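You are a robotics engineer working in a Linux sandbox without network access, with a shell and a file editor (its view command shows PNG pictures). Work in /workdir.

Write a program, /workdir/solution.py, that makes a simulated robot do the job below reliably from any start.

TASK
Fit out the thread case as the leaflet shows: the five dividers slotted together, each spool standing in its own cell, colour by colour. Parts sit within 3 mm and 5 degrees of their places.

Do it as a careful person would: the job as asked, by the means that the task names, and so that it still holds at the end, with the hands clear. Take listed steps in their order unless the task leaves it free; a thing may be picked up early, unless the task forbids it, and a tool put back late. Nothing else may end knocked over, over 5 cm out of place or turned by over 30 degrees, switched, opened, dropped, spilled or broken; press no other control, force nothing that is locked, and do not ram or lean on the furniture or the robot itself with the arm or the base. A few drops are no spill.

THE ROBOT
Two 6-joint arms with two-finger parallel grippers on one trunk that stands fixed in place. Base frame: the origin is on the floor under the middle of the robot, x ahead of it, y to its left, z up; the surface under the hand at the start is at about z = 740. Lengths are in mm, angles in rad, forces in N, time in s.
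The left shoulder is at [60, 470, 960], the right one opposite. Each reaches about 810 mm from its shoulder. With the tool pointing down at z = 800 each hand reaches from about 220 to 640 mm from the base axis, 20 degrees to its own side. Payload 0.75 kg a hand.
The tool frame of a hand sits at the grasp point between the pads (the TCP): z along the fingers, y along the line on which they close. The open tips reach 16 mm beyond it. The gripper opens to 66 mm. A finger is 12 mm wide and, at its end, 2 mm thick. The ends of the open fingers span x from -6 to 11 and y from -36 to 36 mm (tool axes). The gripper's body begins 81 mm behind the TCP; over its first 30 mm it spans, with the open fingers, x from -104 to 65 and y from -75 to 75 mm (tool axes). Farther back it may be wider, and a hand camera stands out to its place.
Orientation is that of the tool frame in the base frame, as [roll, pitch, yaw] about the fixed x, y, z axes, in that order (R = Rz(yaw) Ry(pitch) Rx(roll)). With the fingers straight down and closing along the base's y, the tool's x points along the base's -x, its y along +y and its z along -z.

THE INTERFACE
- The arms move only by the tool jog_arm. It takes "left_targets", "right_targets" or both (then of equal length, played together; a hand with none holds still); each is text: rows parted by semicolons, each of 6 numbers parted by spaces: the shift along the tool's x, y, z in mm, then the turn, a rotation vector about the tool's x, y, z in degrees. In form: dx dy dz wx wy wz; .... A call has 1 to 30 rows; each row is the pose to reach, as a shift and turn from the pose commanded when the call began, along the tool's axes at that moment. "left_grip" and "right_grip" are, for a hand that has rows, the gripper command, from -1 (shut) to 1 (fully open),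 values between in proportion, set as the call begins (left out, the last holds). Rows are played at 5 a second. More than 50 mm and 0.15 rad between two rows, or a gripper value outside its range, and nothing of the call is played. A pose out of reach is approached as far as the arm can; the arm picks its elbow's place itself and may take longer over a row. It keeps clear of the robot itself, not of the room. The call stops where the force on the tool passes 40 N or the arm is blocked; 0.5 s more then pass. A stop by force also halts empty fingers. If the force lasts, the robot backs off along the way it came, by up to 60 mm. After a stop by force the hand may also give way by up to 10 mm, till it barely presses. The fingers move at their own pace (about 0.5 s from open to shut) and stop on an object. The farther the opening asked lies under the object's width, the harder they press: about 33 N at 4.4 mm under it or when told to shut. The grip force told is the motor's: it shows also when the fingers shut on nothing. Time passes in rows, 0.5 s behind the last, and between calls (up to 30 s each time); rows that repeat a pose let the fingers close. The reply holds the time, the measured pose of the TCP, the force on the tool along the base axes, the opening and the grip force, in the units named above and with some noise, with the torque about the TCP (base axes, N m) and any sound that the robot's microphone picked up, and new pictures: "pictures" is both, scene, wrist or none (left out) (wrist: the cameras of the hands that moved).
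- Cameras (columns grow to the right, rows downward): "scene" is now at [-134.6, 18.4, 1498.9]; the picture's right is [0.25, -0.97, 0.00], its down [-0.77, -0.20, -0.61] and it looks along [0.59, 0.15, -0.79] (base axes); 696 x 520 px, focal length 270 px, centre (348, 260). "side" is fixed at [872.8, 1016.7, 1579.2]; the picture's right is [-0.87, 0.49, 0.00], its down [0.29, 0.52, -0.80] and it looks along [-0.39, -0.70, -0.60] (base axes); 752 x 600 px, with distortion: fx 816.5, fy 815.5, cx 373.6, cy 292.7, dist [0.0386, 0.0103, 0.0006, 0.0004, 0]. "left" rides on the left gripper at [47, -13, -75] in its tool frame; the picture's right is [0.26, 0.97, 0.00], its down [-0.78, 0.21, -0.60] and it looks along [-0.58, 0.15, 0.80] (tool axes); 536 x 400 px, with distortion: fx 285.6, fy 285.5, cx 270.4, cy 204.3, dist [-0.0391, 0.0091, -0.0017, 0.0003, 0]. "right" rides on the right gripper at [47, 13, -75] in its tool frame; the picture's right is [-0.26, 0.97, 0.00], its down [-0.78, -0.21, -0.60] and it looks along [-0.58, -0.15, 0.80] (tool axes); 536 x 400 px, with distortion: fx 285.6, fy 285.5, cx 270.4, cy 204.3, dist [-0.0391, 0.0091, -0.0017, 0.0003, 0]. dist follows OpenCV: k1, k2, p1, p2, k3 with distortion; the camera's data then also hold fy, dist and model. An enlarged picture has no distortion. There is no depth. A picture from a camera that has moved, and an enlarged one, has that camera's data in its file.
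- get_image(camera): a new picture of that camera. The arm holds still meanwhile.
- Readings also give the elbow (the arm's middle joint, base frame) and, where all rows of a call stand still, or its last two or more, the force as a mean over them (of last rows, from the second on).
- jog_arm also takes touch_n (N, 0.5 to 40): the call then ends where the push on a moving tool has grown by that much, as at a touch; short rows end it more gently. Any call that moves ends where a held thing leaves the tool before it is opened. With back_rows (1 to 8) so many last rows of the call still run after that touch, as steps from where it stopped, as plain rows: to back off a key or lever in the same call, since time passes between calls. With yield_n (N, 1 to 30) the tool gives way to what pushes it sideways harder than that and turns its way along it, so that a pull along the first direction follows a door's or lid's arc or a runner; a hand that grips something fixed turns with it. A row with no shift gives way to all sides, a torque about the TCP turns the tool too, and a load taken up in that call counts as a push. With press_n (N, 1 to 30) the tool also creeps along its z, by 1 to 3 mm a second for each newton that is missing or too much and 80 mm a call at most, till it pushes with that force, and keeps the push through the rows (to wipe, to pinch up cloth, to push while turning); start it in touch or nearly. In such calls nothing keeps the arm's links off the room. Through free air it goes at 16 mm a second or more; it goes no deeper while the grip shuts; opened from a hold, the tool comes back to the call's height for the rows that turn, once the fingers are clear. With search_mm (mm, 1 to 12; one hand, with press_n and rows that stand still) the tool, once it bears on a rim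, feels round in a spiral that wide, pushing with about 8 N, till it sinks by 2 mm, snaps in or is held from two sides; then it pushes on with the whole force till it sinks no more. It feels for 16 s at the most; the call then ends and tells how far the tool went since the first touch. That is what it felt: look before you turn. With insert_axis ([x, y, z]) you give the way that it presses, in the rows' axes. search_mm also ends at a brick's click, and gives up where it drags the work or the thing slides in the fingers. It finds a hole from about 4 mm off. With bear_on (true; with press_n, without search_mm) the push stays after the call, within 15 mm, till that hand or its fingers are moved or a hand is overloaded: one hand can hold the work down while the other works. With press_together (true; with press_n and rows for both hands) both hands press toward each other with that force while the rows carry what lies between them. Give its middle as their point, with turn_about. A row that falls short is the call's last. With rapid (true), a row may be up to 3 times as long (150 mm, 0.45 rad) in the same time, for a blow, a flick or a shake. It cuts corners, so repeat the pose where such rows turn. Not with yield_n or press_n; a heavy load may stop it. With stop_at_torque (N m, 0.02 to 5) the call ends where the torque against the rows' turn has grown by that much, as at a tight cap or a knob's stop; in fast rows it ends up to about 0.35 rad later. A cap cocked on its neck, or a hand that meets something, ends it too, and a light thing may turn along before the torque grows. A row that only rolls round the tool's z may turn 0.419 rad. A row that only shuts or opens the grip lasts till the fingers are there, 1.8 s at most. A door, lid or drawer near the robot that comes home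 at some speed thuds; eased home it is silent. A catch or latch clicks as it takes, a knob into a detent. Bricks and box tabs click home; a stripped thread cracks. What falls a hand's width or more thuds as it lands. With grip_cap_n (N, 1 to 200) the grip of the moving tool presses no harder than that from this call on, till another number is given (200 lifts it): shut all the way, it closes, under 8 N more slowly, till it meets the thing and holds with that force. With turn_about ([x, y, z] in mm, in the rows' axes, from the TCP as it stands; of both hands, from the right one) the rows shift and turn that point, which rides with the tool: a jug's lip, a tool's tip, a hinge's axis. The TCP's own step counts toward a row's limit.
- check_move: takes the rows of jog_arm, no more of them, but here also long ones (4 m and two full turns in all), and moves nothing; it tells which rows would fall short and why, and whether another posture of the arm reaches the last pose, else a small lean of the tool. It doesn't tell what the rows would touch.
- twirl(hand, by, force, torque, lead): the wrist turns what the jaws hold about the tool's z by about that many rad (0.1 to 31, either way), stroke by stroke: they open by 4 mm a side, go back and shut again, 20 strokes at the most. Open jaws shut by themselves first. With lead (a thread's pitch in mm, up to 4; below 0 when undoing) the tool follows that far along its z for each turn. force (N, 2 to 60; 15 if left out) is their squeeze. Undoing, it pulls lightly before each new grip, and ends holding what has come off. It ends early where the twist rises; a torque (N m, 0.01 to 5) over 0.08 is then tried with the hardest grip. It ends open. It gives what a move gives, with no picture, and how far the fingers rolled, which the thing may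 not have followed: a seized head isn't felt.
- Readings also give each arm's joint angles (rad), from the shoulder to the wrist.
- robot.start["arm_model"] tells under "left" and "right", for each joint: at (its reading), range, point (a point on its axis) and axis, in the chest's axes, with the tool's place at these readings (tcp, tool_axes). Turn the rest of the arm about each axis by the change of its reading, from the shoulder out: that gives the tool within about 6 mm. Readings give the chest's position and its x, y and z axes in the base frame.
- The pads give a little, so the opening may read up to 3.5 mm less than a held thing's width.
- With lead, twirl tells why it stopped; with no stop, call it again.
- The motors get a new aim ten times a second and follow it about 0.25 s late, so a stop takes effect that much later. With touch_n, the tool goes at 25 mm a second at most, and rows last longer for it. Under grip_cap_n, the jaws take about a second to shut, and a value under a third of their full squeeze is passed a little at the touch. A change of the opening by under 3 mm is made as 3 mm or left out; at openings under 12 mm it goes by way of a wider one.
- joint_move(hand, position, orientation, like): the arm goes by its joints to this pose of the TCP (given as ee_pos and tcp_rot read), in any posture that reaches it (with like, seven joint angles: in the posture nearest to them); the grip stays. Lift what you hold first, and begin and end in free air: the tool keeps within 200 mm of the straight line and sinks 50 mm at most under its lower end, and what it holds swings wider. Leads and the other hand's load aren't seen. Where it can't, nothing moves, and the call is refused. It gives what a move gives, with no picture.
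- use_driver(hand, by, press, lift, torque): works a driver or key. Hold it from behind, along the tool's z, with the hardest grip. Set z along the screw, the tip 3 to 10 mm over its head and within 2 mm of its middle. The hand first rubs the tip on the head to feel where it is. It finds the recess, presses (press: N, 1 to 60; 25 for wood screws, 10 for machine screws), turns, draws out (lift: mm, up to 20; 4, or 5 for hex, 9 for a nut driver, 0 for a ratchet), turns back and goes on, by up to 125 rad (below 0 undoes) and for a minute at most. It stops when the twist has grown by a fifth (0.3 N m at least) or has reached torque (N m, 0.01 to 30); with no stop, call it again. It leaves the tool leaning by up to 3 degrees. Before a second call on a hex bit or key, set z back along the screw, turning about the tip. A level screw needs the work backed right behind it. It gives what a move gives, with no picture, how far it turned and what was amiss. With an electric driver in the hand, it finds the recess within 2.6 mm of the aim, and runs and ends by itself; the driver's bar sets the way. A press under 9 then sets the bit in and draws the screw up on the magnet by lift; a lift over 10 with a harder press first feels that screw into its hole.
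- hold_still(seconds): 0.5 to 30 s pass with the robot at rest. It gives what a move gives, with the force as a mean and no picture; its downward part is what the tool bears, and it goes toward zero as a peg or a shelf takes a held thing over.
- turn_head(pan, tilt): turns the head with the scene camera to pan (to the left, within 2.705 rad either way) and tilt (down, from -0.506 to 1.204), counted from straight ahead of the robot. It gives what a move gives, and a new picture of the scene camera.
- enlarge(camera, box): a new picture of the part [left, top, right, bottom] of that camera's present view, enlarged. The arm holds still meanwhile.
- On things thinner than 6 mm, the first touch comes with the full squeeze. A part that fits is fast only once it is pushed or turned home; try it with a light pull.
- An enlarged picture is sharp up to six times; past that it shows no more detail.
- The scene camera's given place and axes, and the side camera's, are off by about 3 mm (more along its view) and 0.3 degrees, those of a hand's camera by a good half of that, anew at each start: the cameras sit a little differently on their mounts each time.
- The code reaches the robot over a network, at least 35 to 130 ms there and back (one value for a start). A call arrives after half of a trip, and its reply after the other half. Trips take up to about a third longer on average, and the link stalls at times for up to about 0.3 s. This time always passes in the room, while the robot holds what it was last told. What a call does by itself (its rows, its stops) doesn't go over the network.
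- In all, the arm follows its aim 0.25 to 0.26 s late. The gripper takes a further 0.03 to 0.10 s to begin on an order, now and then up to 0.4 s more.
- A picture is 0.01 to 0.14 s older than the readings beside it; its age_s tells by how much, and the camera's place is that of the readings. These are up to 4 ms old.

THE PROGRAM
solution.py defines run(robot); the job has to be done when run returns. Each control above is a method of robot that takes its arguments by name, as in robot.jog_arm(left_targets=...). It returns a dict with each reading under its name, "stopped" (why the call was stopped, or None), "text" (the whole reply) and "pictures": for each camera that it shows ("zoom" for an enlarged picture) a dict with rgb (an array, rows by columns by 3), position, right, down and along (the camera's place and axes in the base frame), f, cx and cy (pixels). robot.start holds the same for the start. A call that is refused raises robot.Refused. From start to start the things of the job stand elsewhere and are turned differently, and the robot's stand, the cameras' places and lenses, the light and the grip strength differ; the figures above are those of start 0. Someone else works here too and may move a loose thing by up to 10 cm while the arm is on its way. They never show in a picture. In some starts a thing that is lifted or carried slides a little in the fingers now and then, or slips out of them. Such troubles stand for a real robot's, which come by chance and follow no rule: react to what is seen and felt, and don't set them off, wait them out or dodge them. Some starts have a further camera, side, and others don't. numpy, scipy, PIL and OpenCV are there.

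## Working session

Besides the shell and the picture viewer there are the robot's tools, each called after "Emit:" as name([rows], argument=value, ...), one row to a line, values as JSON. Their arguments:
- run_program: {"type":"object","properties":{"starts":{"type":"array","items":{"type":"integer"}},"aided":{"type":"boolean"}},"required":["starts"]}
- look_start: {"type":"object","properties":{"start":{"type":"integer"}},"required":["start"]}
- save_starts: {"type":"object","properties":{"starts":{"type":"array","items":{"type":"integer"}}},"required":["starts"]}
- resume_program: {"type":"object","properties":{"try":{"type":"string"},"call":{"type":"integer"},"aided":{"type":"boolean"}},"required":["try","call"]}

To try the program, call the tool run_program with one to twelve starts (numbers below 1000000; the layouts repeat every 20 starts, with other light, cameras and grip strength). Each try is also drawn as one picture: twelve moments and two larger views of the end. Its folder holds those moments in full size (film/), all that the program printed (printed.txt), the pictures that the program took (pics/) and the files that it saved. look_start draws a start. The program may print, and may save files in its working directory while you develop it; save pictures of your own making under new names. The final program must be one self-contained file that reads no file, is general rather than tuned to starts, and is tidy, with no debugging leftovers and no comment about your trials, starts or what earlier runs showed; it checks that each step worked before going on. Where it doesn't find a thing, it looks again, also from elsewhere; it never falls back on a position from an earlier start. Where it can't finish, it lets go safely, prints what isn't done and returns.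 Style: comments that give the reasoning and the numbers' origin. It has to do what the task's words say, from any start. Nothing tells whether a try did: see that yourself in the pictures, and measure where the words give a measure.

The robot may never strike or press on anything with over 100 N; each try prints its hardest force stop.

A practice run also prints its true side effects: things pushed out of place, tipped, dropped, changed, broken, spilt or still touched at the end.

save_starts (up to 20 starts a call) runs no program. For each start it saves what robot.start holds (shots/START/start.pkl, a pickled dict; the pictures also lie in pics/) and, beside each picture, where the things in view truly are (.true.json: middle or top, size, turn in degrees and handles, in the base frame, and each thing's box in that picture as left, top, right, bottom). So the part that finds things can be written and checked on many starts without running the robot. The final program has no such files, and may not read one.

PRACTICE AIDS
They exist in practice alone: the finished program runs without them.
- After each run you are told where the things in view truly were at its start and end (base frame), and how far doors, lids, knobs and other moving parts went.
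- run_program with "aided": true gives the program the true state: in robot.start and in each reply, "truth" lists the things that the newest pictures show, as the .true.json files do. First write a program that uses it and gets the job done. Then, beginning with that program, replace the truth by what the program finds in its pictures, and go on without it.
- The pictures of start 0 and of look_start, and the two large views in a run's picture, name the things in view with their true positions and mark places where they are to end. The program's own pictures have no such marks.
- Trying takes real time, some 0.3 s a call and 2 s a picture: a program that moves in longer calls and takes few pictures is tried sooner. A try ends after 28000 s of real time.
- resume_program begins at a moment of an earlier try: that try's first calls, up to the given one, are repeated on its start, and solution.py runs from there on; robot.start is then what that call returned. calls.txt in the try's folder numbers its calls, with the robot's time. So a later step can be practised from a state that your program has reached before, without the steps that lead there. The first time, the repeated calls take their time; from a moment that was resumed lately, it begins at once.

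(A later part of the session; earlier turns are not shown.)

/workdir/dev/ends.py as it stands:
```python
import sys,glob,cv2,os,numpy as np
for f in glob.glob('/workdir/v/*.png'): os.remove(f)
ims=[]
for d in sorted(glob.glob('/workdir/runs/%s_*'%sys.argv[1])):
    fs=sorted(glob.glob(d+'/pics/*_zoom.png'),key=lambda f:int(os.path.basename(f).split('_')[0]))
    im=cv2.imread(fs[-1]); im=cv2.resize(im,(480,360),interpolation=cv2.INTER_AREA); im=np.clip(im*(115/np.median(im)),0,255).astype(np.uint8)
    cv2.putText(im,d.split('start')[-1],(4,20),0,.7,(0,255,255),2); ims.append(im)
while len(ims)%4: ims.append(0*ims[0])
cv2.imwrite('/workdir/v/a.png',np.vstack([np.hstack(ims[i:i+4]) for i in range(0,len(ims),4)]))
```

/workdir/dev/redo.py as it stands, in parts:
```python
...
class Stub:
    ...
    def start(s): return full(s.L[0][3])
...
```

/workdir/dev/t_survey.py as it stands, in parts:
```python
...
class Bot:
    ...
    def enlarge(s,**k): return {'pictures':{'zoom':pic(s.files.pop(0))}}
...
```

View /workdir/runs/030_start614/film.png

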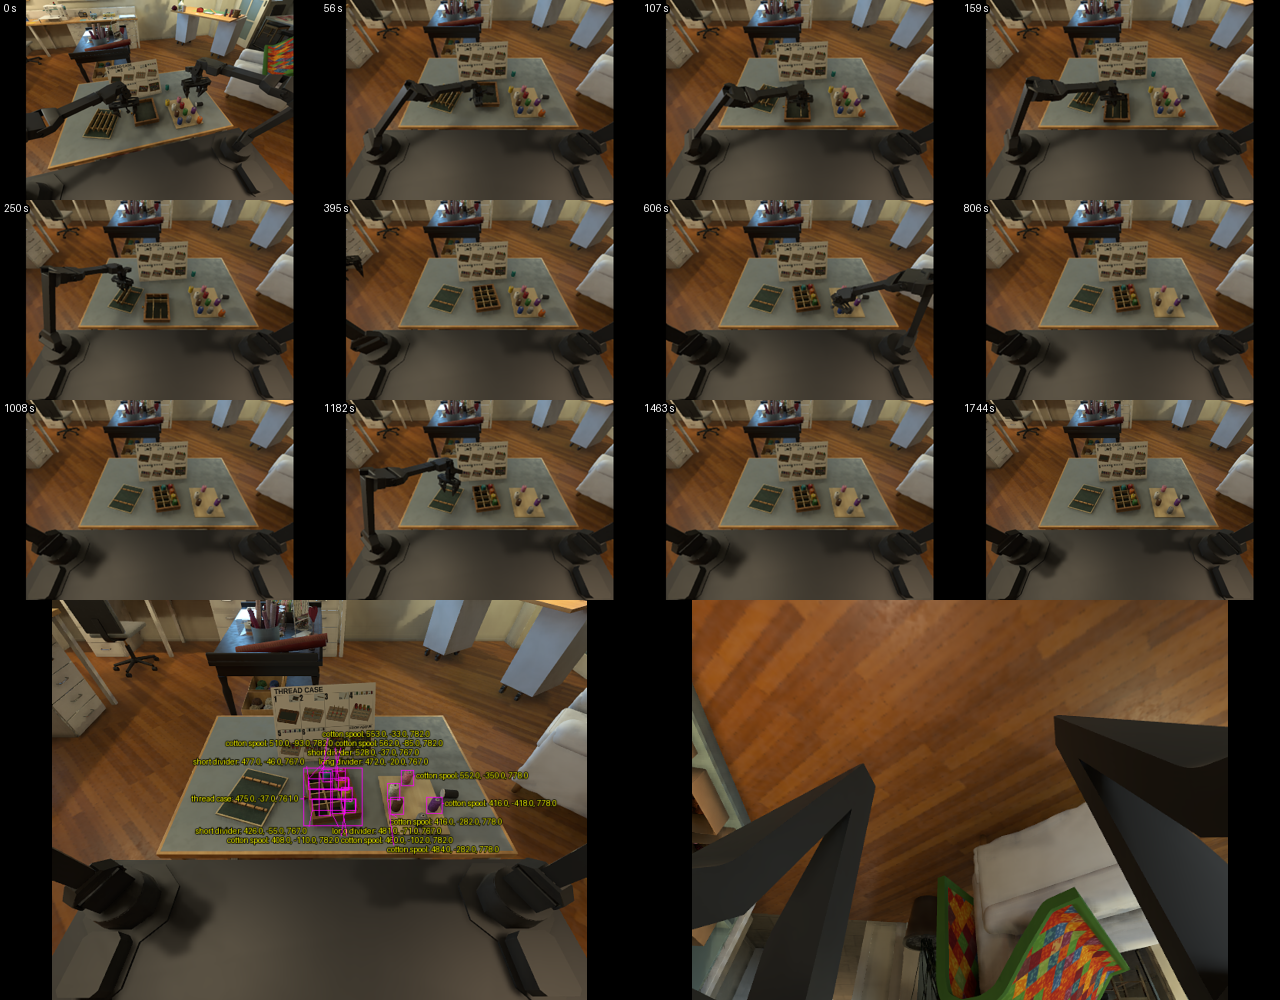

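```bash
cd /workdir; cat src/f_moves.py
```

```text
# ---------------------------------------------------------------------------------------------
# Moving about: choosing among poses of the hand, and getting there without touching anything.
# ---------------------------------------------------------------------------------------------

DOWN = turn(X * np.pi)              # fingers down, camera towards +x
COMPASS = turns(15, stop=360)
GAPE = 18.0                         # how much wider than a part the fingers open to take it
CRAMPED = 30.0                      # the cost of a pose without room; an easy one costs about 1


def tilted(degrees):
    """A hand that points down and leans over to its camera's side."""
    return turn(Y * degrees * DEG) @ DOWN


def raised(tools, height):
    """Tool poses drawn up. The way stays in the plane between the fingers, and from low down
    beside the deck it slants out from under that."""
    tools = np.array(tools)
    place, across = tools[..., :3, 3], tools[..., :3, 1]
    way = Z + 0.4 * X * ((place[..., :1] < 245) & (place[..., 2:] < TABLE + 33))
    place += height * unit(way - across * (way * across).sum(-1, keepdims=True))
    return tools


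class Mover(Room):
    """Takes the hands about the room: to look, to take hold and to let go."""

    vain_searches = 0
    vain_grasps = ()                # the poses of those that failed since the last that worked

    def clearance(self, arm, pose, width, ignore=(), load=None, limit=25.0):
        """The least distance, up to a limit, from the hand at a pose to anything else. load gives
        points in the tool frame that count as part of the hand."""
        points = hand_points(arm.side, round(width))
        points = carry(pose, points if load is None else np.vstack([points, load]))
        gap = min(limit, 2 * (points[:, 2].min() - TABLE) + 6)      # the table is known best
        for body in self.bodies:
            if body not in ignore and body is not arm.held:
                # The deck goes with the shoulder, wherever the cameras have found that to be.
                place = shift(*(arm.root - arm.shoulder)[:3, 3]) if body is DECK else body.pose
                local = (points - place[:3, 3]) @ place[:3, :3]
                local = local[(abs(local - body.shape.middle) < body.shape.half + gap).all(1)]
                if len(local):
                    gap = min(gap, body.shape.distance(local).min() - 6 * (body is self.leaflet))
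        return gap

    @staticmethod
    def effort(arm, poses, lift):
        """The strain of poses that are come at from lift mm above. A leaning hand counts as some
        strain too, since it sees less and gives way sideways as it bears down."""
        tilt = np.arccos(np.clip(-poses[..., 2, 2], -1, 1)) / DEG
        strain = np.maximum(arm.strain(poses), arm.strain(raised(poses, lift)))
        return np.where(tilt < 58, strain + (tilt / 30) ** 2, np.inf)

    def best(self, arm, poses, width, lift, ignore=(), extra=0.0):
        """The cost and number of the best of some poses, by effort and by room for the hand. Its
        blocks are some millimetres stouter than the rounded fingers, which is the last resort."""
        costs = self.effort(arm, poses, lift) + extra
        for vain in self.vain_grasps:       # rather try something 10 degrees or 10 mm from that
            costs += 4 * np.exp(-(((poses - vain) / (0.25, 0.25, 0.25, 10)) ** 2).sum((1, 2)))
        best = (np.inf, None)
        for number in np.argsort(costs):
            if costs[number] >= best[0]:
                break
            gap = min(self.clearance(arm, raised(poses[number], height), width, ignore, limit=12)
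                      for height in (0, lift / 2, lift))
            cost = costs[number] + (12 / gap - 1 if gap > 1 else CRAMPED + 10 * (1 - gap))
            if gap > -4.5 and cost < best[0]:
                best = (cost, number)
        return best

    def route(self, arm, goal, width):
        """Joint angles that lead to goal: straight, or else with the hand drawn up and back."""
        def aside(q, up, back):
            away = shift(-back * np.cos(q[0]), -back * np.sin(q[0]), up)
            return arm.angles_for(away @ arm.pose_at(q))

        def spare(pose):
            """The room beyond what is wanted: 22 mm, or less near an end that has less."""
            wanted = min(22, *(room - 2 + norm((pose - end)[:3, 3]) / 4 for end, room in ends))
            return self.clearance(arm, pose, width, load=load) - wanted

        load = carry(arm.hold, arm.held.shape.outline(Z, 9)[0]) if arm.held else None
        ends = [(end, self.clearance(arm, end, width, load=load))
                for end in map(arm.pose_at, (arm.goal, goal))]
        best = (-np.inf, None)
        for up, back in ((0, 0), (25, 10), (60, 30), (60, -40), (100, 90), (150, 60), (150, -60)):
            stops = np.array([arm.goal, aside(arm.goal, up, back), aside(goal, up, back), goal])
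            stops[1:3] = np.clip(stops[1:3], LOWEST, HIGHEST)
            fine = np.vstack([np.linspace(a, b, 20) for a, b in zip(stops, stops[1:])])
            poses = [arm.pose_at(q) for q in fine]
            # A row may be 50 mm and 0.15 rad; the allowance for friction needs some of that.
            steps = [twist_to(b, a) for a, b in zip(poses, poses[1:])]
            way = np.cumsum([0] + [max(norm(s[:3]) / 30, norm(s[3:]) / 0.1) + 1e-6 for s in steps])
            count = int(way[-1]) + 4
            pace = np.minimum(np.minimum(np.arange(count) + 1, count - np.arange(count)), 4)
            path = np.stack([np.interp(np.cumsum(pace) / pace.sum() * way[-1], way, joint)
                             for joint in fine.T], 1)
            best = max(best, (min(spare(arm.pose_at(q)) for q in path), path), key=by_score)
            if best[0] >= 0:
                break
        if best[0] < -12:
            raise Trouble(f"the {arm.side} arm has no clear way")
        return best[1]

    def travel(self, arm, goal, width=None):
        if not arm.anchored:
            arm.anchor()
        if norm(goal - arm.goal) > 0.01:
            arm.follow(self.route(arm, goal, max(arm.width, width or 0)), width)

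    def park(self, arm):
        self.travel(arm, arm.rest, None if arm.held else OPEN)

    def other(self, arm):
        return self.right if arm is self.left else self.left

    def go(self, arm, pose, width=None, alone=True):
        """Travel to a pose. The arms share the table, so as a rule the other one makes way."""
        if alone:
            self.park(self.other(arm))
        self.travel(arm, arm.angles_for(pose), width)

    def view(self, arm, point, distance, aside=0.0):
        """Bring the open hand's camera to bear on a point, rolled about so far from straight."""
        sight = shift(*-carry(arm.mount, unit(np.array([0, -0.3, 1])) * distance))
        leans = (-30, -15, 0, 15, 30)
        poses = np.array([shift(*point) @ yaw @ tilted(t) @ sight
                          for t in leans for yaw in COMPASS])
        extra = abs(arm.angles_for(poses)[:, 5] - aside) + np.repeat(leans, len(COMPASS)) / 30
        extra[(poses @ arm.mount)[:, 0, 3] < 230] = np.inf          # the deck would be in the way
        _, number = self.best(arm, poses, OPEN, -25, extra=extra)
        if number is not None:
            self.go(arm, poses[number], OPEN)
        return number is not None

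    def acquaint(self, arm):
        """Before an arm first comes near anything, two looks from high up show its errors."""
        store = min(self.rack, self.board, key=lambda body: norm(body.middle - arm.root[:3, 3]))
        for body, aside in ((self.case, 0.6), (store, -0.6)) if not arm.errors.any() else ():
            if self.view(arm, body.middle, 270, aside):
                self.look(arm, body)

    def spot(self, part, place, known):
        """Look for a part with a hand's camera at a place; over 1 is surely found."""
        arm = self.nearest(place)
        self.acquaint(arm)
        if not self.view(arm, place, 250):
            return 0
        part.pose = None
        pictures = self.look(arm, at=place)
        part.pose = known
        view = TopView(pictures[:1], 3 if part in self.spools else 6)
        return self.find_part(part, pictures, view)

    def search(self, part):
        """Find a part: where it seemed to be, then along the deck, which hides a strip of the table
        from the head, and then all over. What shows off to one side is then looked at squarely."""
        known, store = part.pose, self.board if part in self.spools else self.rack
        places = [] if known is None else [part.middle]
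        stagger = (0, 70, -70)[self.vain_searches % 3]      # other views than those that failed
        places += [np.array([x, np.sign(store.middle[1]) * (y + stagger), TABLE])
                   for x in (215, 400, 600) for y in (440, 200, -40, -280)]
        best = (0, None, None)
        for place in places:
            sure = self.spot(part, place, known)
            if sure and norm((part.middle - place)[:2]) > 60:
                sure = self.spot(part, part.middle, part.pose)
            best = max(best, (sure, part.pose, part.on), key=by_score)
            if sure > 1:
                break
        _, part.pose, part.on = best
        if part.pose is None:
            self.vain_searches += 1
            raise Trouble(f"the {part.name} is not to be found")

    def take(self, arm, body, pose, thickness, lift, gape=GAPE):
        """Close the fingers, coming from above, on a body that is so thick between them."""
        grasp = inv(body.pose) @ pose
        self.vain_grasps += (pose,)
        self.go(arm, raised(pose, lift), thickness + gape, body.on not in self.arms)
        self.look(arm, body, wide=True)
        arm.settle(raised(body.pose @ grasp, 36), 2.5)
        self.look(arm, body)
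        arm.settle(body.pose @ grasp, 1.6)
        arm.follow([arm.goal] * 3, width=0, push=TOUCHING)
        if abs(arm.width + 1.5 - thickness) > 2.4:          # the pads give by up to 3.5 mm
            raise Trouble(f"the fingers closed to {arm.width:.1f} mm on the {body.name}")
        self.vain_grasps = ()

    def pick(self, arm, body, pose, thickness, lift, gape=GAPE):
        """Take a body from where it rests, or from the other hand, and lift it."""
        self.take(arm, body, pose, thickness, lift, gape)
        self.look(arm, body)            # while it still stands, its height is known exactly
        if body.on in self.arms:
            self.let_go(body.on, GAPE, 60)
            self.park(self.other(arm))
        else:
            body.source = body.pose
        if body in self.dividers and arm.pose[:3, 0] @ body.pose[:3, 0] < 0:
            body.pose = body.pose @ HALF_TURN       # alike both ways: let +x be the camera's side
        arm.held, arm.hold, body.on = body, inv(arm.pose) @ body.pose, arm
        arm.grip, body.missed = arm.width, 0
        arm.line(raised(arm.pose_at(arm.goal), lift), strict=False)

    def let_go(self, arm, gape, lift):
        """Open the fingers by so much and draw them straight up."""
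        if arm.held:
            arm.held.on, arm.held = self.ground(arm.held.middle), None
        arm.follow([arm.goal] * 2, width=arm.width + gape, push=TOUCHING)
        arm.line(raised(arm.pose_at(arm.goal), lift), strict=False)
```

```bash
cd /workdir; cat src/h_job.py
```

```text
# ---------------------------------------------------------------------------------------------
# The spools, and the job as a whole.
# ---------------------------------------------------------------------------------------------

# Grasps across the thread, by the angle between the fingers and the spool's axis. From above they
# take it high up, which keeps them out of the cell; from the side they take it at the middle and
# with their tips, which keeps them off the table.
ANGLES = np.outer((0, 12, 21, 28, 35, 41, 42, 50, 70, 90, 105, 120), (1, -1)).ravel()[1:]
KINDS = np.digitize(abs(ANGLES), (42, 55))
ABOVE, ASLANT, SIDE = range(3)
AROUND = np.array(turns(10, stop=360))
SPOOL_GRASPS = np.array([AROUND @ shift(z=(50, 38, 30)[kind]) @ tilted(angle)
                         @ shift(z=(0, -2, -9)[kind]) for angle, kind in zip(ANGLES, KINDS)])
NARROW = 12.0                       # the fingers' gape where room is short
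GAPES = np.where(KINDS == SIDE, NARROW, GAPE)
UPRIGHT, LAID = [np.eye(4)], list(turns(45, stop=360) @ LYING)
LIFT = 72.0                         # a spool's foot then clears the tops of the others by 12 mm
SEATED = 2.2                        # the task's 3 mm, less what a measurement may be off by

# The next move with a spool: who takes it, how, and where it goes.
Move = collections.namedtuple("Move", "cost arm tool gape place", defaults=[None] * 4)


def uneven(tools):
    """The cost of having one finger lower than the other."""
    return (tools[..., 2, 1] / 0.2) ** 2


class Job(Fitter):
    """Stands the spools in their cells, and sees the steps through in their order."""

    checked = False                 # whether the case was gone over since the last spool went in

    def free_spots(self, part, rests):
        """Poses in which a part could be left for a moment, each with a cost for lack of room."""
        points = TopView.grid(np.arange(270, 560, 30), np.arange(-570, 571, 30)).reshape(-1, 3)
        inset = self.board.shape.half - abs(carry(inv(self.board.pose), points))
        on_board = (inset[:, :2] > 25).all(1)
        points[:, 2] = TABLE + PLANK * on_board
        gaps = [np.where(on_board & (body is self.board), np.inf, body.distance(points + 4 * Z))
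                for body in self.bodies if body is not part]
        room = np.min(gaps + [-self.table.distance(points)], 0)
        return [(shift(*point) @ rest, (45 / gap) ** 2)
                for point, gap in zip(points, room) for rest in rests
                if gap > part.shape.radius - 3 + 12 * lean(rest)]

    def plan_way(self, spool, goal, spots):
        """The first move of the cheapest way to the goal, straight or by way of one of the spots;
        with no goal, to any spot from which the spool can be stood up. The room for the hand takes
        long to work out, so that is done only for whichever way is the cheapest so far."""
        start, end = 0, 1
        places = np.array([spool.pose, np.eye(4) if goal is None else goal, *(p for p, _ in spots)])
        detours = np.array([np.inf, 0] + [2 + cost for _, cost in spots])
        tools = places[:, None, None] @ SPOOL_GRASPS
        # Both of these go by place, arm and grasp: the cost, and the best side to come from.
        costs = np.stack([(self.effort(arm, tools, LIFT) + uneven(tools)).min(2)
                          for arm in self.arms], 1)
        sides = {}
        # Taken by its top, a lying spool would hang on the pads' grip alone and might swing down.
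        costs = np.where((places[:, 2, 2, None, None] < 0.5) & (KINDS == ABOVE), np.inf, costs)
        if goal is None:
            costs[end], detours[end] = np.where(KINDS == SIDE, np.inf, 0), np.inf
            sides = {(end, *key): None for key in np.ndindex(costs[end].shape)}
        while True:
            there, onward = costs[start] + costs, costs + costs[end]
            onward[end] = 0
            total = there.min((1, 2)) + onward.min((1, 2)) + detours
            via = total.argmin()
            if np.isinf(total[via]):
                return Move(np.inf)
            first, second = (divmod(leg[via].argmin(), len(ANGLES)) for leg in (there, onward))
            needed = {(start, *first), (via, *first)}
            needed |= set() if via == end else {(via, *second), (end, *second)}
            if needed <= sides.keys():
                arm, grasp = first
                tool = tools[start, grasp, sides[start, arm, grasp]]
                return Move(there[via].min(), self.arms[arm], tool, GAPES[grasp], places[via])
            for key in needed - sides.keys():
                place, arm, grasp = key
                width = THREAD + (NARROW if place == end else GAPES[grasp])
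                costs[key], sides[key] = self.best(self.arms[arm], tools[place, grasp], width, LIFT,
                                                   [spool], uneven(tools[place, grasp]))

    def plan_spool(self, spool, goal):
        """The next move with a spool: straight into its cell, or else, to be taken anew, upright
        or at least lying at a better place."""
        move = self.plan_way(spool, goal, self.free_spots(spool, UPRIGHT))
        if move.cost > (11 if spool.source is None else CRAMPED) and lean(spool.pose) > FALLEN:
            move = self.plan_way(spool, None, self.free_spots(spool, LAID))
        self.need_room(spool, move.cost)
        return move

    def plan_held(self, arm, goal):
        """Where a spool that is in the hand already can go as it is held: best into its cell."""
        spots = [(goal, -12)] + self.free_spots(arm.held, UPRIGHT + LAID)
        tools = np.array([pose for pose, _ in spots])[:, None] @ AROUND @ inv(arm.hold)
        extra = uneven(tools) + np.c_[[cost + 5 * lean(pose) for pose, cost in spots]]
        _, number = self.best(arm, np.concatenate(tools), THREAD + 7, LIFT, (), extra.ravel())
        if number is None:
            raise Trouble(f"the {arm.held.name} cannot be set down as it is held")
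        return spots[number // len(AROUND)][0]

    def set_down(self, arm, place):
        """Lower the held spool onto a place, centre it just above, and let go."""
        spool, base = arm.held, self.ground(carry(place, arm.held.shape.middle)) or self.table
        wanted = (self.case, spool) if base is self.case else (spool,)
        tools = place @ AROUND @ inv(arm.hold)
        plans = [(*self.best(arm, tools, THREAD + gape, LIFT, (), uneven(tools) + 24 / gape), gape)
                 for gape in (GAPE, NARROW, 7)]
        _, number, gape = min(plans, key=by_score)
        if number is None:
            raise Trouble(f"the {spool.name} cannot be set down as it is held")
        place = inv(base.pose) @ place @ AROUND[number]

        def tool(height):
            return shift(z=height) @ base.pose @ place @ inv(arm.hold)

        self.go(arm, tool(LIFT))
        self.look(arm, *wanted, wide=True)
        arm.settle(tool(40), 3)
        arm.settle(tool(9), 3)
        self.look(arm, *wanted)
        within = 1.1 if base is self.case else 4
        for _ in range(4):
            arm.settle(tool(2), within, 6)
            self.look(arm, *wanted)
            off = spool.middle - carry(base.pose @ place, spool.shape.middle)
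            if norm(off[:2]) < within and off[2] < 4:
                break
        self.let_go(arm, gape + 1, 60)
        spool.pose = shift(*off[:2]) @ base.pose @ place
        self.measure(arm, spool)

    def misfit(self, spool):
        """How far a spool's foot or top is from where it belongs."""
        if spool.pose is None or spool.on is not self.case:
            return np.inf
        ends, cell = np.outer((0, SPOOL_HEIGHT), Z), CELLS[self.spools.index(spool)]
        return norm(carry(inv(self.case.pose @ cell) @ spool.pose, ends) - ends, axis=1).max()

    def measure(self, arm, *spools):
        """Look at spools; those that are near enough to their places count as seated."""
        for spool in spools:
            spool.slot = None
        self.look(arm, *spools, *[self.case] * (spools[0].on is self.case))
        for spool in spools:
            if self.misfit(spool) < SEATED:
                spool.slot = inv(self.case.pose) @ spool.pose

    def inspect(self, *spools):
        middle = np.mean([spool.middle for spool in spools], 0)
        arm = self.nearest(middle)
        self.acquaint(arm)
        if not self.view(arm, middle, 190) and not self.view(arm, middle, 260):
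            raise Trouble(f"the {spools[0].name} is too far off to be measured")
        self.measure(arm, *spools)

    def check_case(self):
        """A finger may have nudged a neighbour: measure all spools anew, six at a time."""
        for side in (-1, 1):
            self.inspect(*(one for one, cell in zip(self.spools, CELLS) if cell[0, 3] * side > 0))
        self.checked = True

    def fit_spool(self, spool, cell):
        """Bring a spool one move nearer to its cell."""
        self.acquaint(self.nearest(self.board.middle))
        unsure = spool.pose is None or lean(spool.pose) > FALLEN or spool.missed
        if unsure and spool.on not in self.arms:
            self.search(spool)
        if self.misfit(spool) < 6:                  # nearly right: measure again before meddling
            self.inspect(spool)
            if spool.slot is not None:
                return
        self.checked = False
        if spool.on in self.arms:
            arm, place = spool.on, self.plan_held(spool.on, self.case.pose @ cell)
        else:
            _, arm, tool, gape, place = self.plan_spool(spool, self.case.pose @ cell)
            self.pick(arm, spool, tool, THREAD, LIFT, gape)
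        into_case = self.ground(place[:3, 3]) is self.case
        self.set_down(arm, self.case.pose @ cell if into_case else place)

    def make_room(self):
        """Move away whichever loose thing is nearest to the part that is hemmed in."""
        part, self.hemmed_in = self.hemmed_in, None
        if part.pose is None:
            return
        points = carry(part.pose, part.shape.outline(Z, 9)[0])
        loose = [spool for spool in self.spools if spool in self.parts and spool.slot is None]
        gap, body = min(((body.distance(points).min(), body) for body in (self.case, *loose)
                         if body is not part), key=by_score)
        if gap < 30 and body is not self.case:
            _, arm, tool, gape, place = self.plan_spool(body, None)
            self.acquaint(arm)
            self.pick(arm, body, tool, THREAD, LIFT, gape)
            self.set_down(arm, place)
        elif gap < 30 and self.ground(part.middle) is not self.case:
            nearby = [shift(*40 * way[:3, 0]) @ self.case.pose for way in COMPASS]
            self.drag(max(self.case_places([37], (0, -18, 18)) if self.placed else nearby,
                          key=self.case_room))

    def steps(self):
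        """What is left to do, in the leaflet's order: each a name, a method and its arguments."""
        if self.hemmed_in:
            yield f"make room round the {self.hemmed_in.name}", self.make_room
        for number in range(sum(divider.slot is not None for divider in self.dividers), len(SLOTS)):
            yield f"slot in {self.dividers[number].name} {number + 1}", self.fit_divider
        if not self.placed:
            yield "put the case back", self.return_case
        for spool, cell in zip(self.spools, CELLS):
            if spool.slot is None:
                yield f"stand the {spool.name} in its cell", self.fit_spool, spool, cell
        if not self.checked:
            yield "check the case", self.check_case

    def withdraw(self):
        """Take the hands out of whatever they were at; what they still hold stays in them."""
        for arm in self.arms:
            if norm(arm.goal - arm.rest) > 0.01:
                arm.follow([arm.q] * 3, push=TOUCHING)
                if arm.held and arm.width < arm.grip - 2:
                    arm.held.pose = arm.held.on = arm.held = None
                if arm.held:
                    arm.line(raised(arm.pose, max(0, TABLE + 130 - arm.pose[2, 3])), strict=False)
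                    if not self.find_load(arm):
                        self.put_back()
                if not arm.held:
                    self.let_go(arm, 10, max(0, TABLE + 120 - arm.pose[2, 3]))
                    self.park(arm)

    def put_back(self):
        """Set down what a hand still holds: where it was taken, or else on a free spot."""
        for arm in (arm for arm in self.arms if arm.held):
            rests = SPOOL_RESTS if arm.held in self.spools else DIVIDER_RESTS
            rests = [way @ rest for kind in rests for rest in kind[::3] for way in BOTH_WAYS]
            spots = [arm.held.source] + [pose for pose, _ in self.free_spots(arm.held, rests)]
            tools = np.array(spots) @ inv(arm.hold)
            extra = uneven(tools) + 10 * (np.arange(len(spots)) > 0)
            tool = tools[self.best(arm, tools, arm.width + 8, 60, (), extra)[1] or 0]
            self.go(arm, raised(tool, 60))
            arm.line(tool, 8, push=TOUCHING)
            self.let_go(arm, 8, 60)

    def work(self):
        """Go through the steps, with ten tries for each; after a mishap, look the table over."""
        tries, lost = collections.Counter(), True
        while step := next(self.steps(), None):
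            name, method, *arguments = step
            if tries[name] == 10:
                print("Not done:", "; ".join(step[0] for step in self.steps()))
                break
            try:
                if lost:
                    self.withdraw()
                    self.survey()
                    lost = False
                    continue
                method(*arguments)
            except (Trouble, self.robot.Refused) as trouble:
                print(f"While trying to {name}: {trouble}")
                lost = True
            tries[name] += 1
        for finish in (self.put_back, self.withdraw):
            with contextlib.suppress(Trouble, self.robot.Refused):
                finish()


def run(robot):
    Job(robot).work()
```

```bash
cd /workdir; awk '$2>600 && $2<640' runs/030_start614/calls.txt; ls runs/030_start614/pics | awk -F_ '$1>440 && $1<475' | tr '\n' ' '; grep -n "def line" -A16 src/d_arm.py; cat stub.sh final.sh
```

```text
447 600.4 s jog_arm
448 601.3 s jog_arm
449 601.5 s enlarge
450 603.5 s jog_arm
451 604.3 s jog_arm
452 604.4 s enlarge
453 606.0 s jog_arm
454 607.3 s jog_arm
455 608.1 s jog_arm
456 608.2 s enlarge
457 610.6 s jog_arm
458 612.6 s jog_arm
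459 613.8 s jog_arm
460 615.0 s jog_arm
461 615.9 s jog_arm
462 616.7 s joint_move
463 622.3 s jog_arm
464 622.6 s enlarge
465 622.7 s enlarge
466 622.8 s enlarge
467 628.2 s jog_arm
468 629.0 s jog_arm
469 629.1 s enlarge
470 633.3 s jog_arm
471 634.1 s jog_arm
472 634.3 s enlarge
441_zoom.json 441_zoom.png 444_right.json 444_right.png 445_zoom.json 445_zoom.png 450_right.json 450_right.png 451_zoom.json 451_zoom.png 454_right.json 454_right.png 455_zoom.json 455_zoom.png 457_right.json 457_right.png 458_zoom.json 458_zoom.png 461_right.json 461_right.png 462_zoom.json 462_zoom.png 464_right.json 464_right.png 465_zoom.json 465_zoom.png 467_right.json 467_right.png 468_zoom.json 468_zoom.png 472_right.json 472_right.png 473_zoom.json 473_zoom.png 248:    def line(self, pose, step=15.0, **options):
249-        """Go straight to a pose in steps of at most so many mm, slowing down towards it."""
250-        start = self.pose_at(self.goal)
251-        twist = twist_to(pose, start)
252-        count = 1 + int(1.6 * max(norm(twist[:3]) / step, norm(twist[3:]) / 0.09))
253-        shares = np.sin(np.linspace(0, np.pi / 2, count + 1)[1:])
254-        return self.trace([twisted(start, share * twist) for share in shares], **options)
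255-
256-    def settle(self, pose, within=1.0, tries=4, step=15.0):
257-        """Go to a pose, and go on correcting until the readings put the tool that near to it.
258-        Friction leaves it up to 10 mm off; if it is more, something is in the way."""
259-        force, trail = self.force, self.trail
260-        self.line(pose, step)
261-        for _ in range(tries):
262-            off = norm(twist_to(pose, self.pose) * (1, 1, 0.6, 60, 60, 60))
263-            if off > 13:
264-                raise Trouble(f"the {self.side} hand does not get where it is sent")
#!/bin/sh
cd /workdir; ./build.sh; printf "import sys; sys.path.insert(0,'/workdir/dev')\nfrom harness import go as run\n" > solution.py
#!/bin/sh
cd /workdir; ./build.sh; python3 -c "open('solution.py','w').write(open('dev/sol.py').read().rstrip()+chr(10))"; python3 -c "import solution" && wc -l solution.py
```

```bash
cd /workdir; cat > solution.py <<'E'
def run(robot):
    print(robot.start["text"][:900])
    for _ in range(24):
        r = robot.enlarge(camera="scene", box=[380, 240, 560, 375])
        print(r.get("t"), end=" ")
E
```

```text
(no output)
```

Emit:
resume_program(try="030_start614", call=458)

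```text
start 614: the program ran to its end; ended at 615 s after 24 calls; force stops 0; side effects: case blue on the floor; picture: runs/031_start614/film.png
truly, at the start (base frame, mm): thread case middle [513.0, -46.0, 761.0], turned -179.0 degrees; long divider middle [512.0, 324.0, 763.0], turned -18.0 degrees; long divider middle [468.0, 187.0, 763.0], turned -18.0 degrees; short divider middle [501.0, 289.0, 763.0], turned -18.0 degrees; short divider middle [490.0, 255.0, 763.0], turned -18.0 degrees; short divider middle [479.0, 221.0, 763.0], turned -18.0 degrees; cotton spool middle [484.0, -350.0, 778.0], turned -90.0 degrees; cotton spool middle [323.0, -421.0, 778.0], turned -136.0 degrees; cotton spool middle [543.0, -247.0, 778.0], turned 129.0 degrees; cotton spool middle [416.0, -350.0, 778.0], turned -90.0 degrees; cotton spool middle [740.0, -302.0, 770.0], turned 7.0 degrees; cotton spool middle [348.0, -282.0, 778.0], turned -90.0 degrees; cotton spool middle [416.0, -418.0, 778.0], turned -90.0 degrees; cotton spool middle [552.0, -350.0, 778.0], turned -90.0 degrees; cotton spool middle [416.0, -282.0, 778.0], turned -90.0 degrees; cotton spool middle [484.0, -282.0, 778.0], turned -90.0 degrees
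truly, at the end (base frame, mm): thread case middle [475.0, -37.0, 761.0], turned -170.0 degrees; long divider middle [472.0, -20.0, 767.0], turned 10.0 degrees; long divider middle [481.0, -71.0, 767.0], turned 10.0 degrees; short divider middle [426.0, -55.0, 767.0], turned -80.0 degrees; short divider middle [477.0, -46.0, 767.0], turned -80.0 degrees; short divider middle [528.0, -37.0, 767.0], turned -80.0 degrees; cotton spool middle [562.0, -85.0, 782.0], turned 46.0 degrees; cotton spool middle [510.0, -93.0, 782.0], turned -16.0 degrees; cotton spool middle [460.0, -102.0, 782.0], turned -111.0 degrees; cotton spool middle [408.0, -110.0, 782.0], turned 80.0 degrees; cotton spool middle [553.0, -33.0, 782.0], turned 78.0 degrees; cotton spool middle [202.0, -371.0, 17.0], turned -131.0 degrees; cotton spool middle [416.0, -418.0, 778.0], turned -90.0 degrees; cotton spool middle [552.0, -350.0, 778.0], turned -90.0 degrees; cotton spool middle [416.0, -282.0, 778.0], turned -90.0 degrees; cotton spool middle [484.0, -282.0, 778.0], turned -90.0 degrees
t: 612.6
left_ee_pos: [200.4, 750.9, 1074.6]
left_tcp_rot: [3.14, 0.091, -2.033]
left_wrist_force: [-0.4, 0.7, 0.6]
left_torque: [0.04, 0.0, 0.03]
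left_width: 65.7
left_grip_force: 0.0
left_joint angles: [-1.107, -0.209, 0.0, 1.754, -0.002, 1.506, 0.0]
left_elbow: [58.0, 466.9, 1266.1]
right_ee_pos: [367.7, -249.6, 895.3]
right_tcp_rot: [-3.051, 0.295, 2.436]
right_wrist_force: [-1.5, -1.2, 0.0]
right_torque: [0.01, -0.02, -0.01]
right_width: 0.0
right_grip_force: 25.7
right_joint angles: [0.778, 0.237, 0.0, 1.866, -0.333, 1.131, 1.653]
right_elbow: [151.0, -380.1, 1238.1]
right joints allow a turn about the tool's z of: [1.396, -4.712]
chest position: [0.0, -0.2, 960.0]
chest axes: [[1.0, 0.0, 0.0], [0.0, 1.0, 0.0], [0.0, 0.0, 1.0]]
head pan, tilt: [0.002, 0.899]
heard: thud
stopped in row 6 (right hand): the held thing left the tool; the commanded pose is now the measured one
None None None None None None None None None None None None None None None None None None None None None None None None
```

```bash
cd /workdir; cp dev/sol_026.py solution.py; rm -f v/*.png; python3 - <<'E'
import glob,cv2,numpy as np,os
fs=sorted(glob.glob('/workdir/runs/031_start614/pics/*_zoom.png'),key=lambda f:int(os.path.basename(f).split('_')[0]))
print(len(fs),fs[:2])
fs=fs[-24:]
ims=[cv2.resize(cv2.imread(f),(480,360),interpolation=cv2.INTER_AREA) for f in fs[0:8:2]+fs[8::8]]
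cv2.imwrite('/workdir/v/a.png',np.vstack([np.hstack(ims[:3]),np.hstack(ims[3:6])]))
E
```

```text
24 ['/workdir/runs/031_start614/pics/506_zoom.png', '/workdir/runs/031_start614/pics/507_zoom.png']
```

View /workdir/v/a.png

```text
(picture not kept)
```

```bash
cd /workdir; cmp solution.py dev/sol_026.py && echo same; python3 dev/ends.py 030
```

```text
same
```

View /workdir/v/a.png

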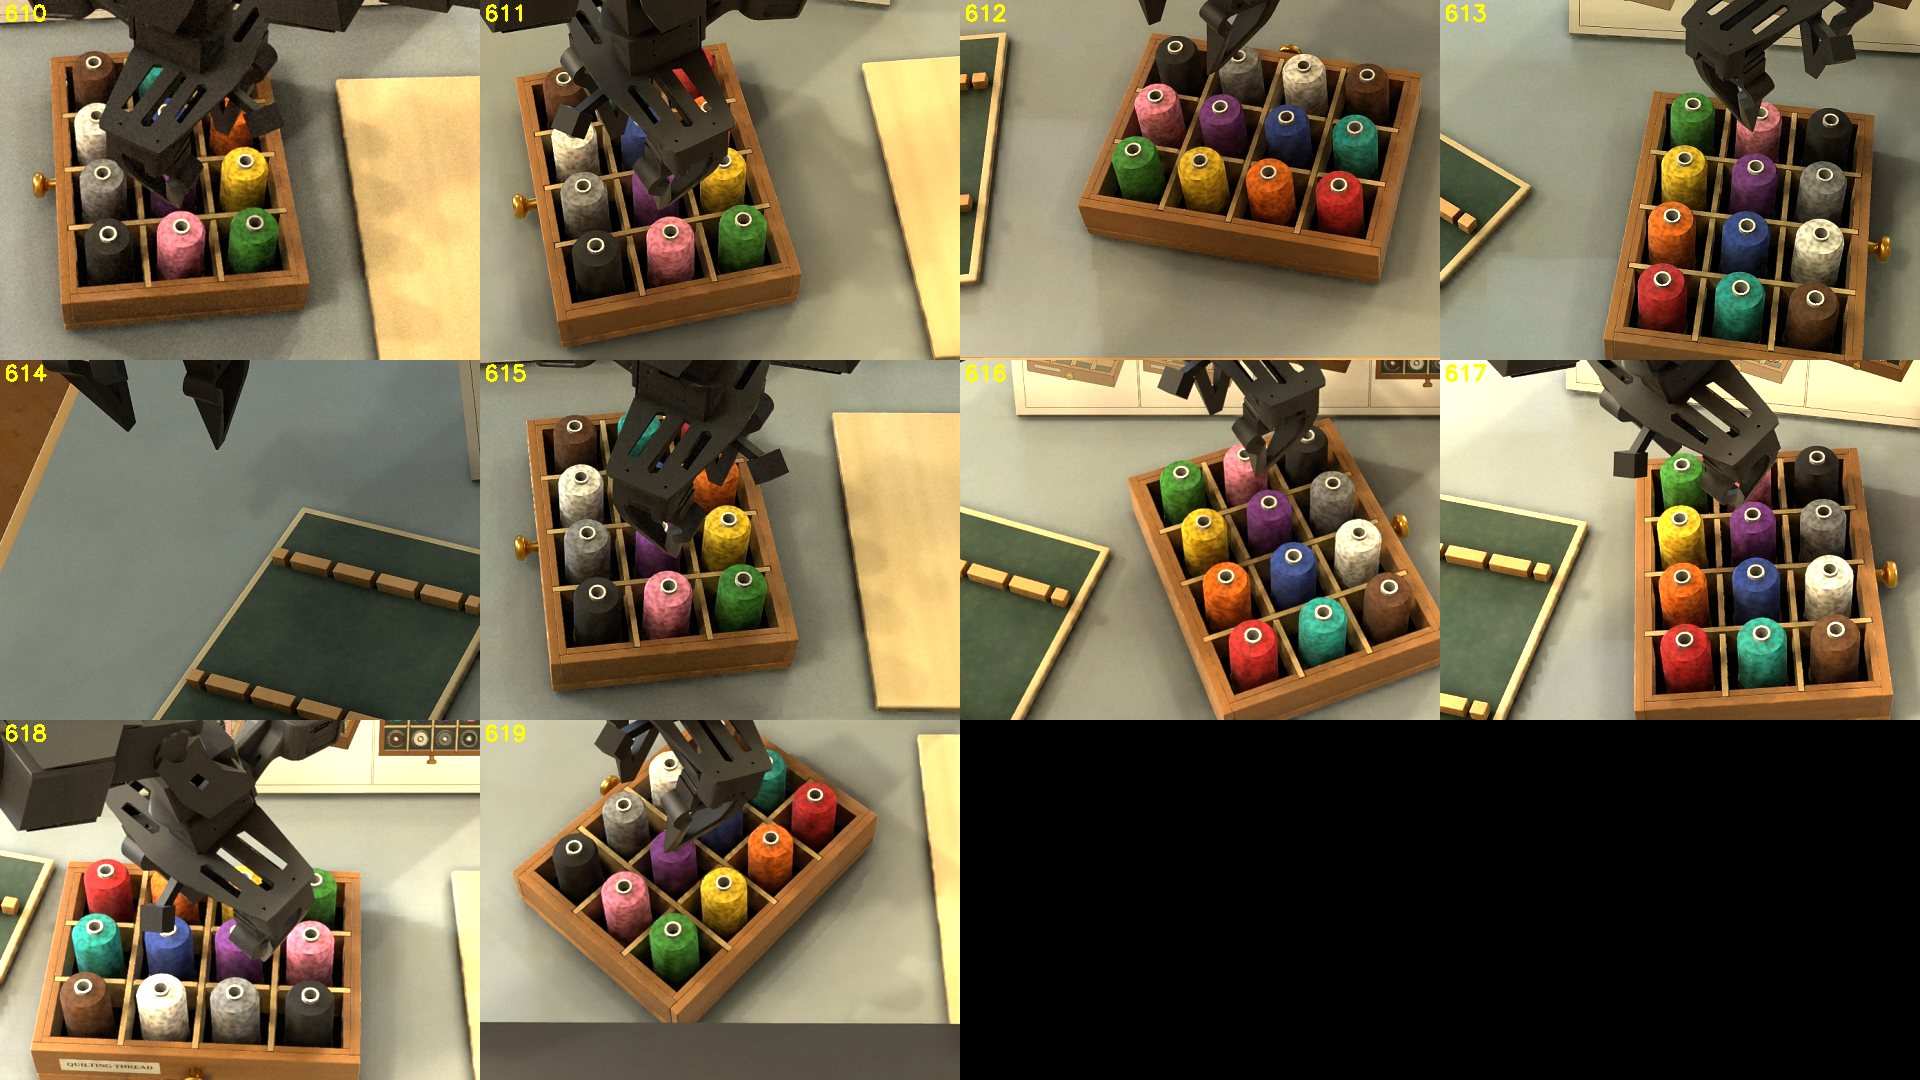

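```bash
cd /workdir; cmp solution.py dev/sol_026.py && echo same
```

```text
same
```

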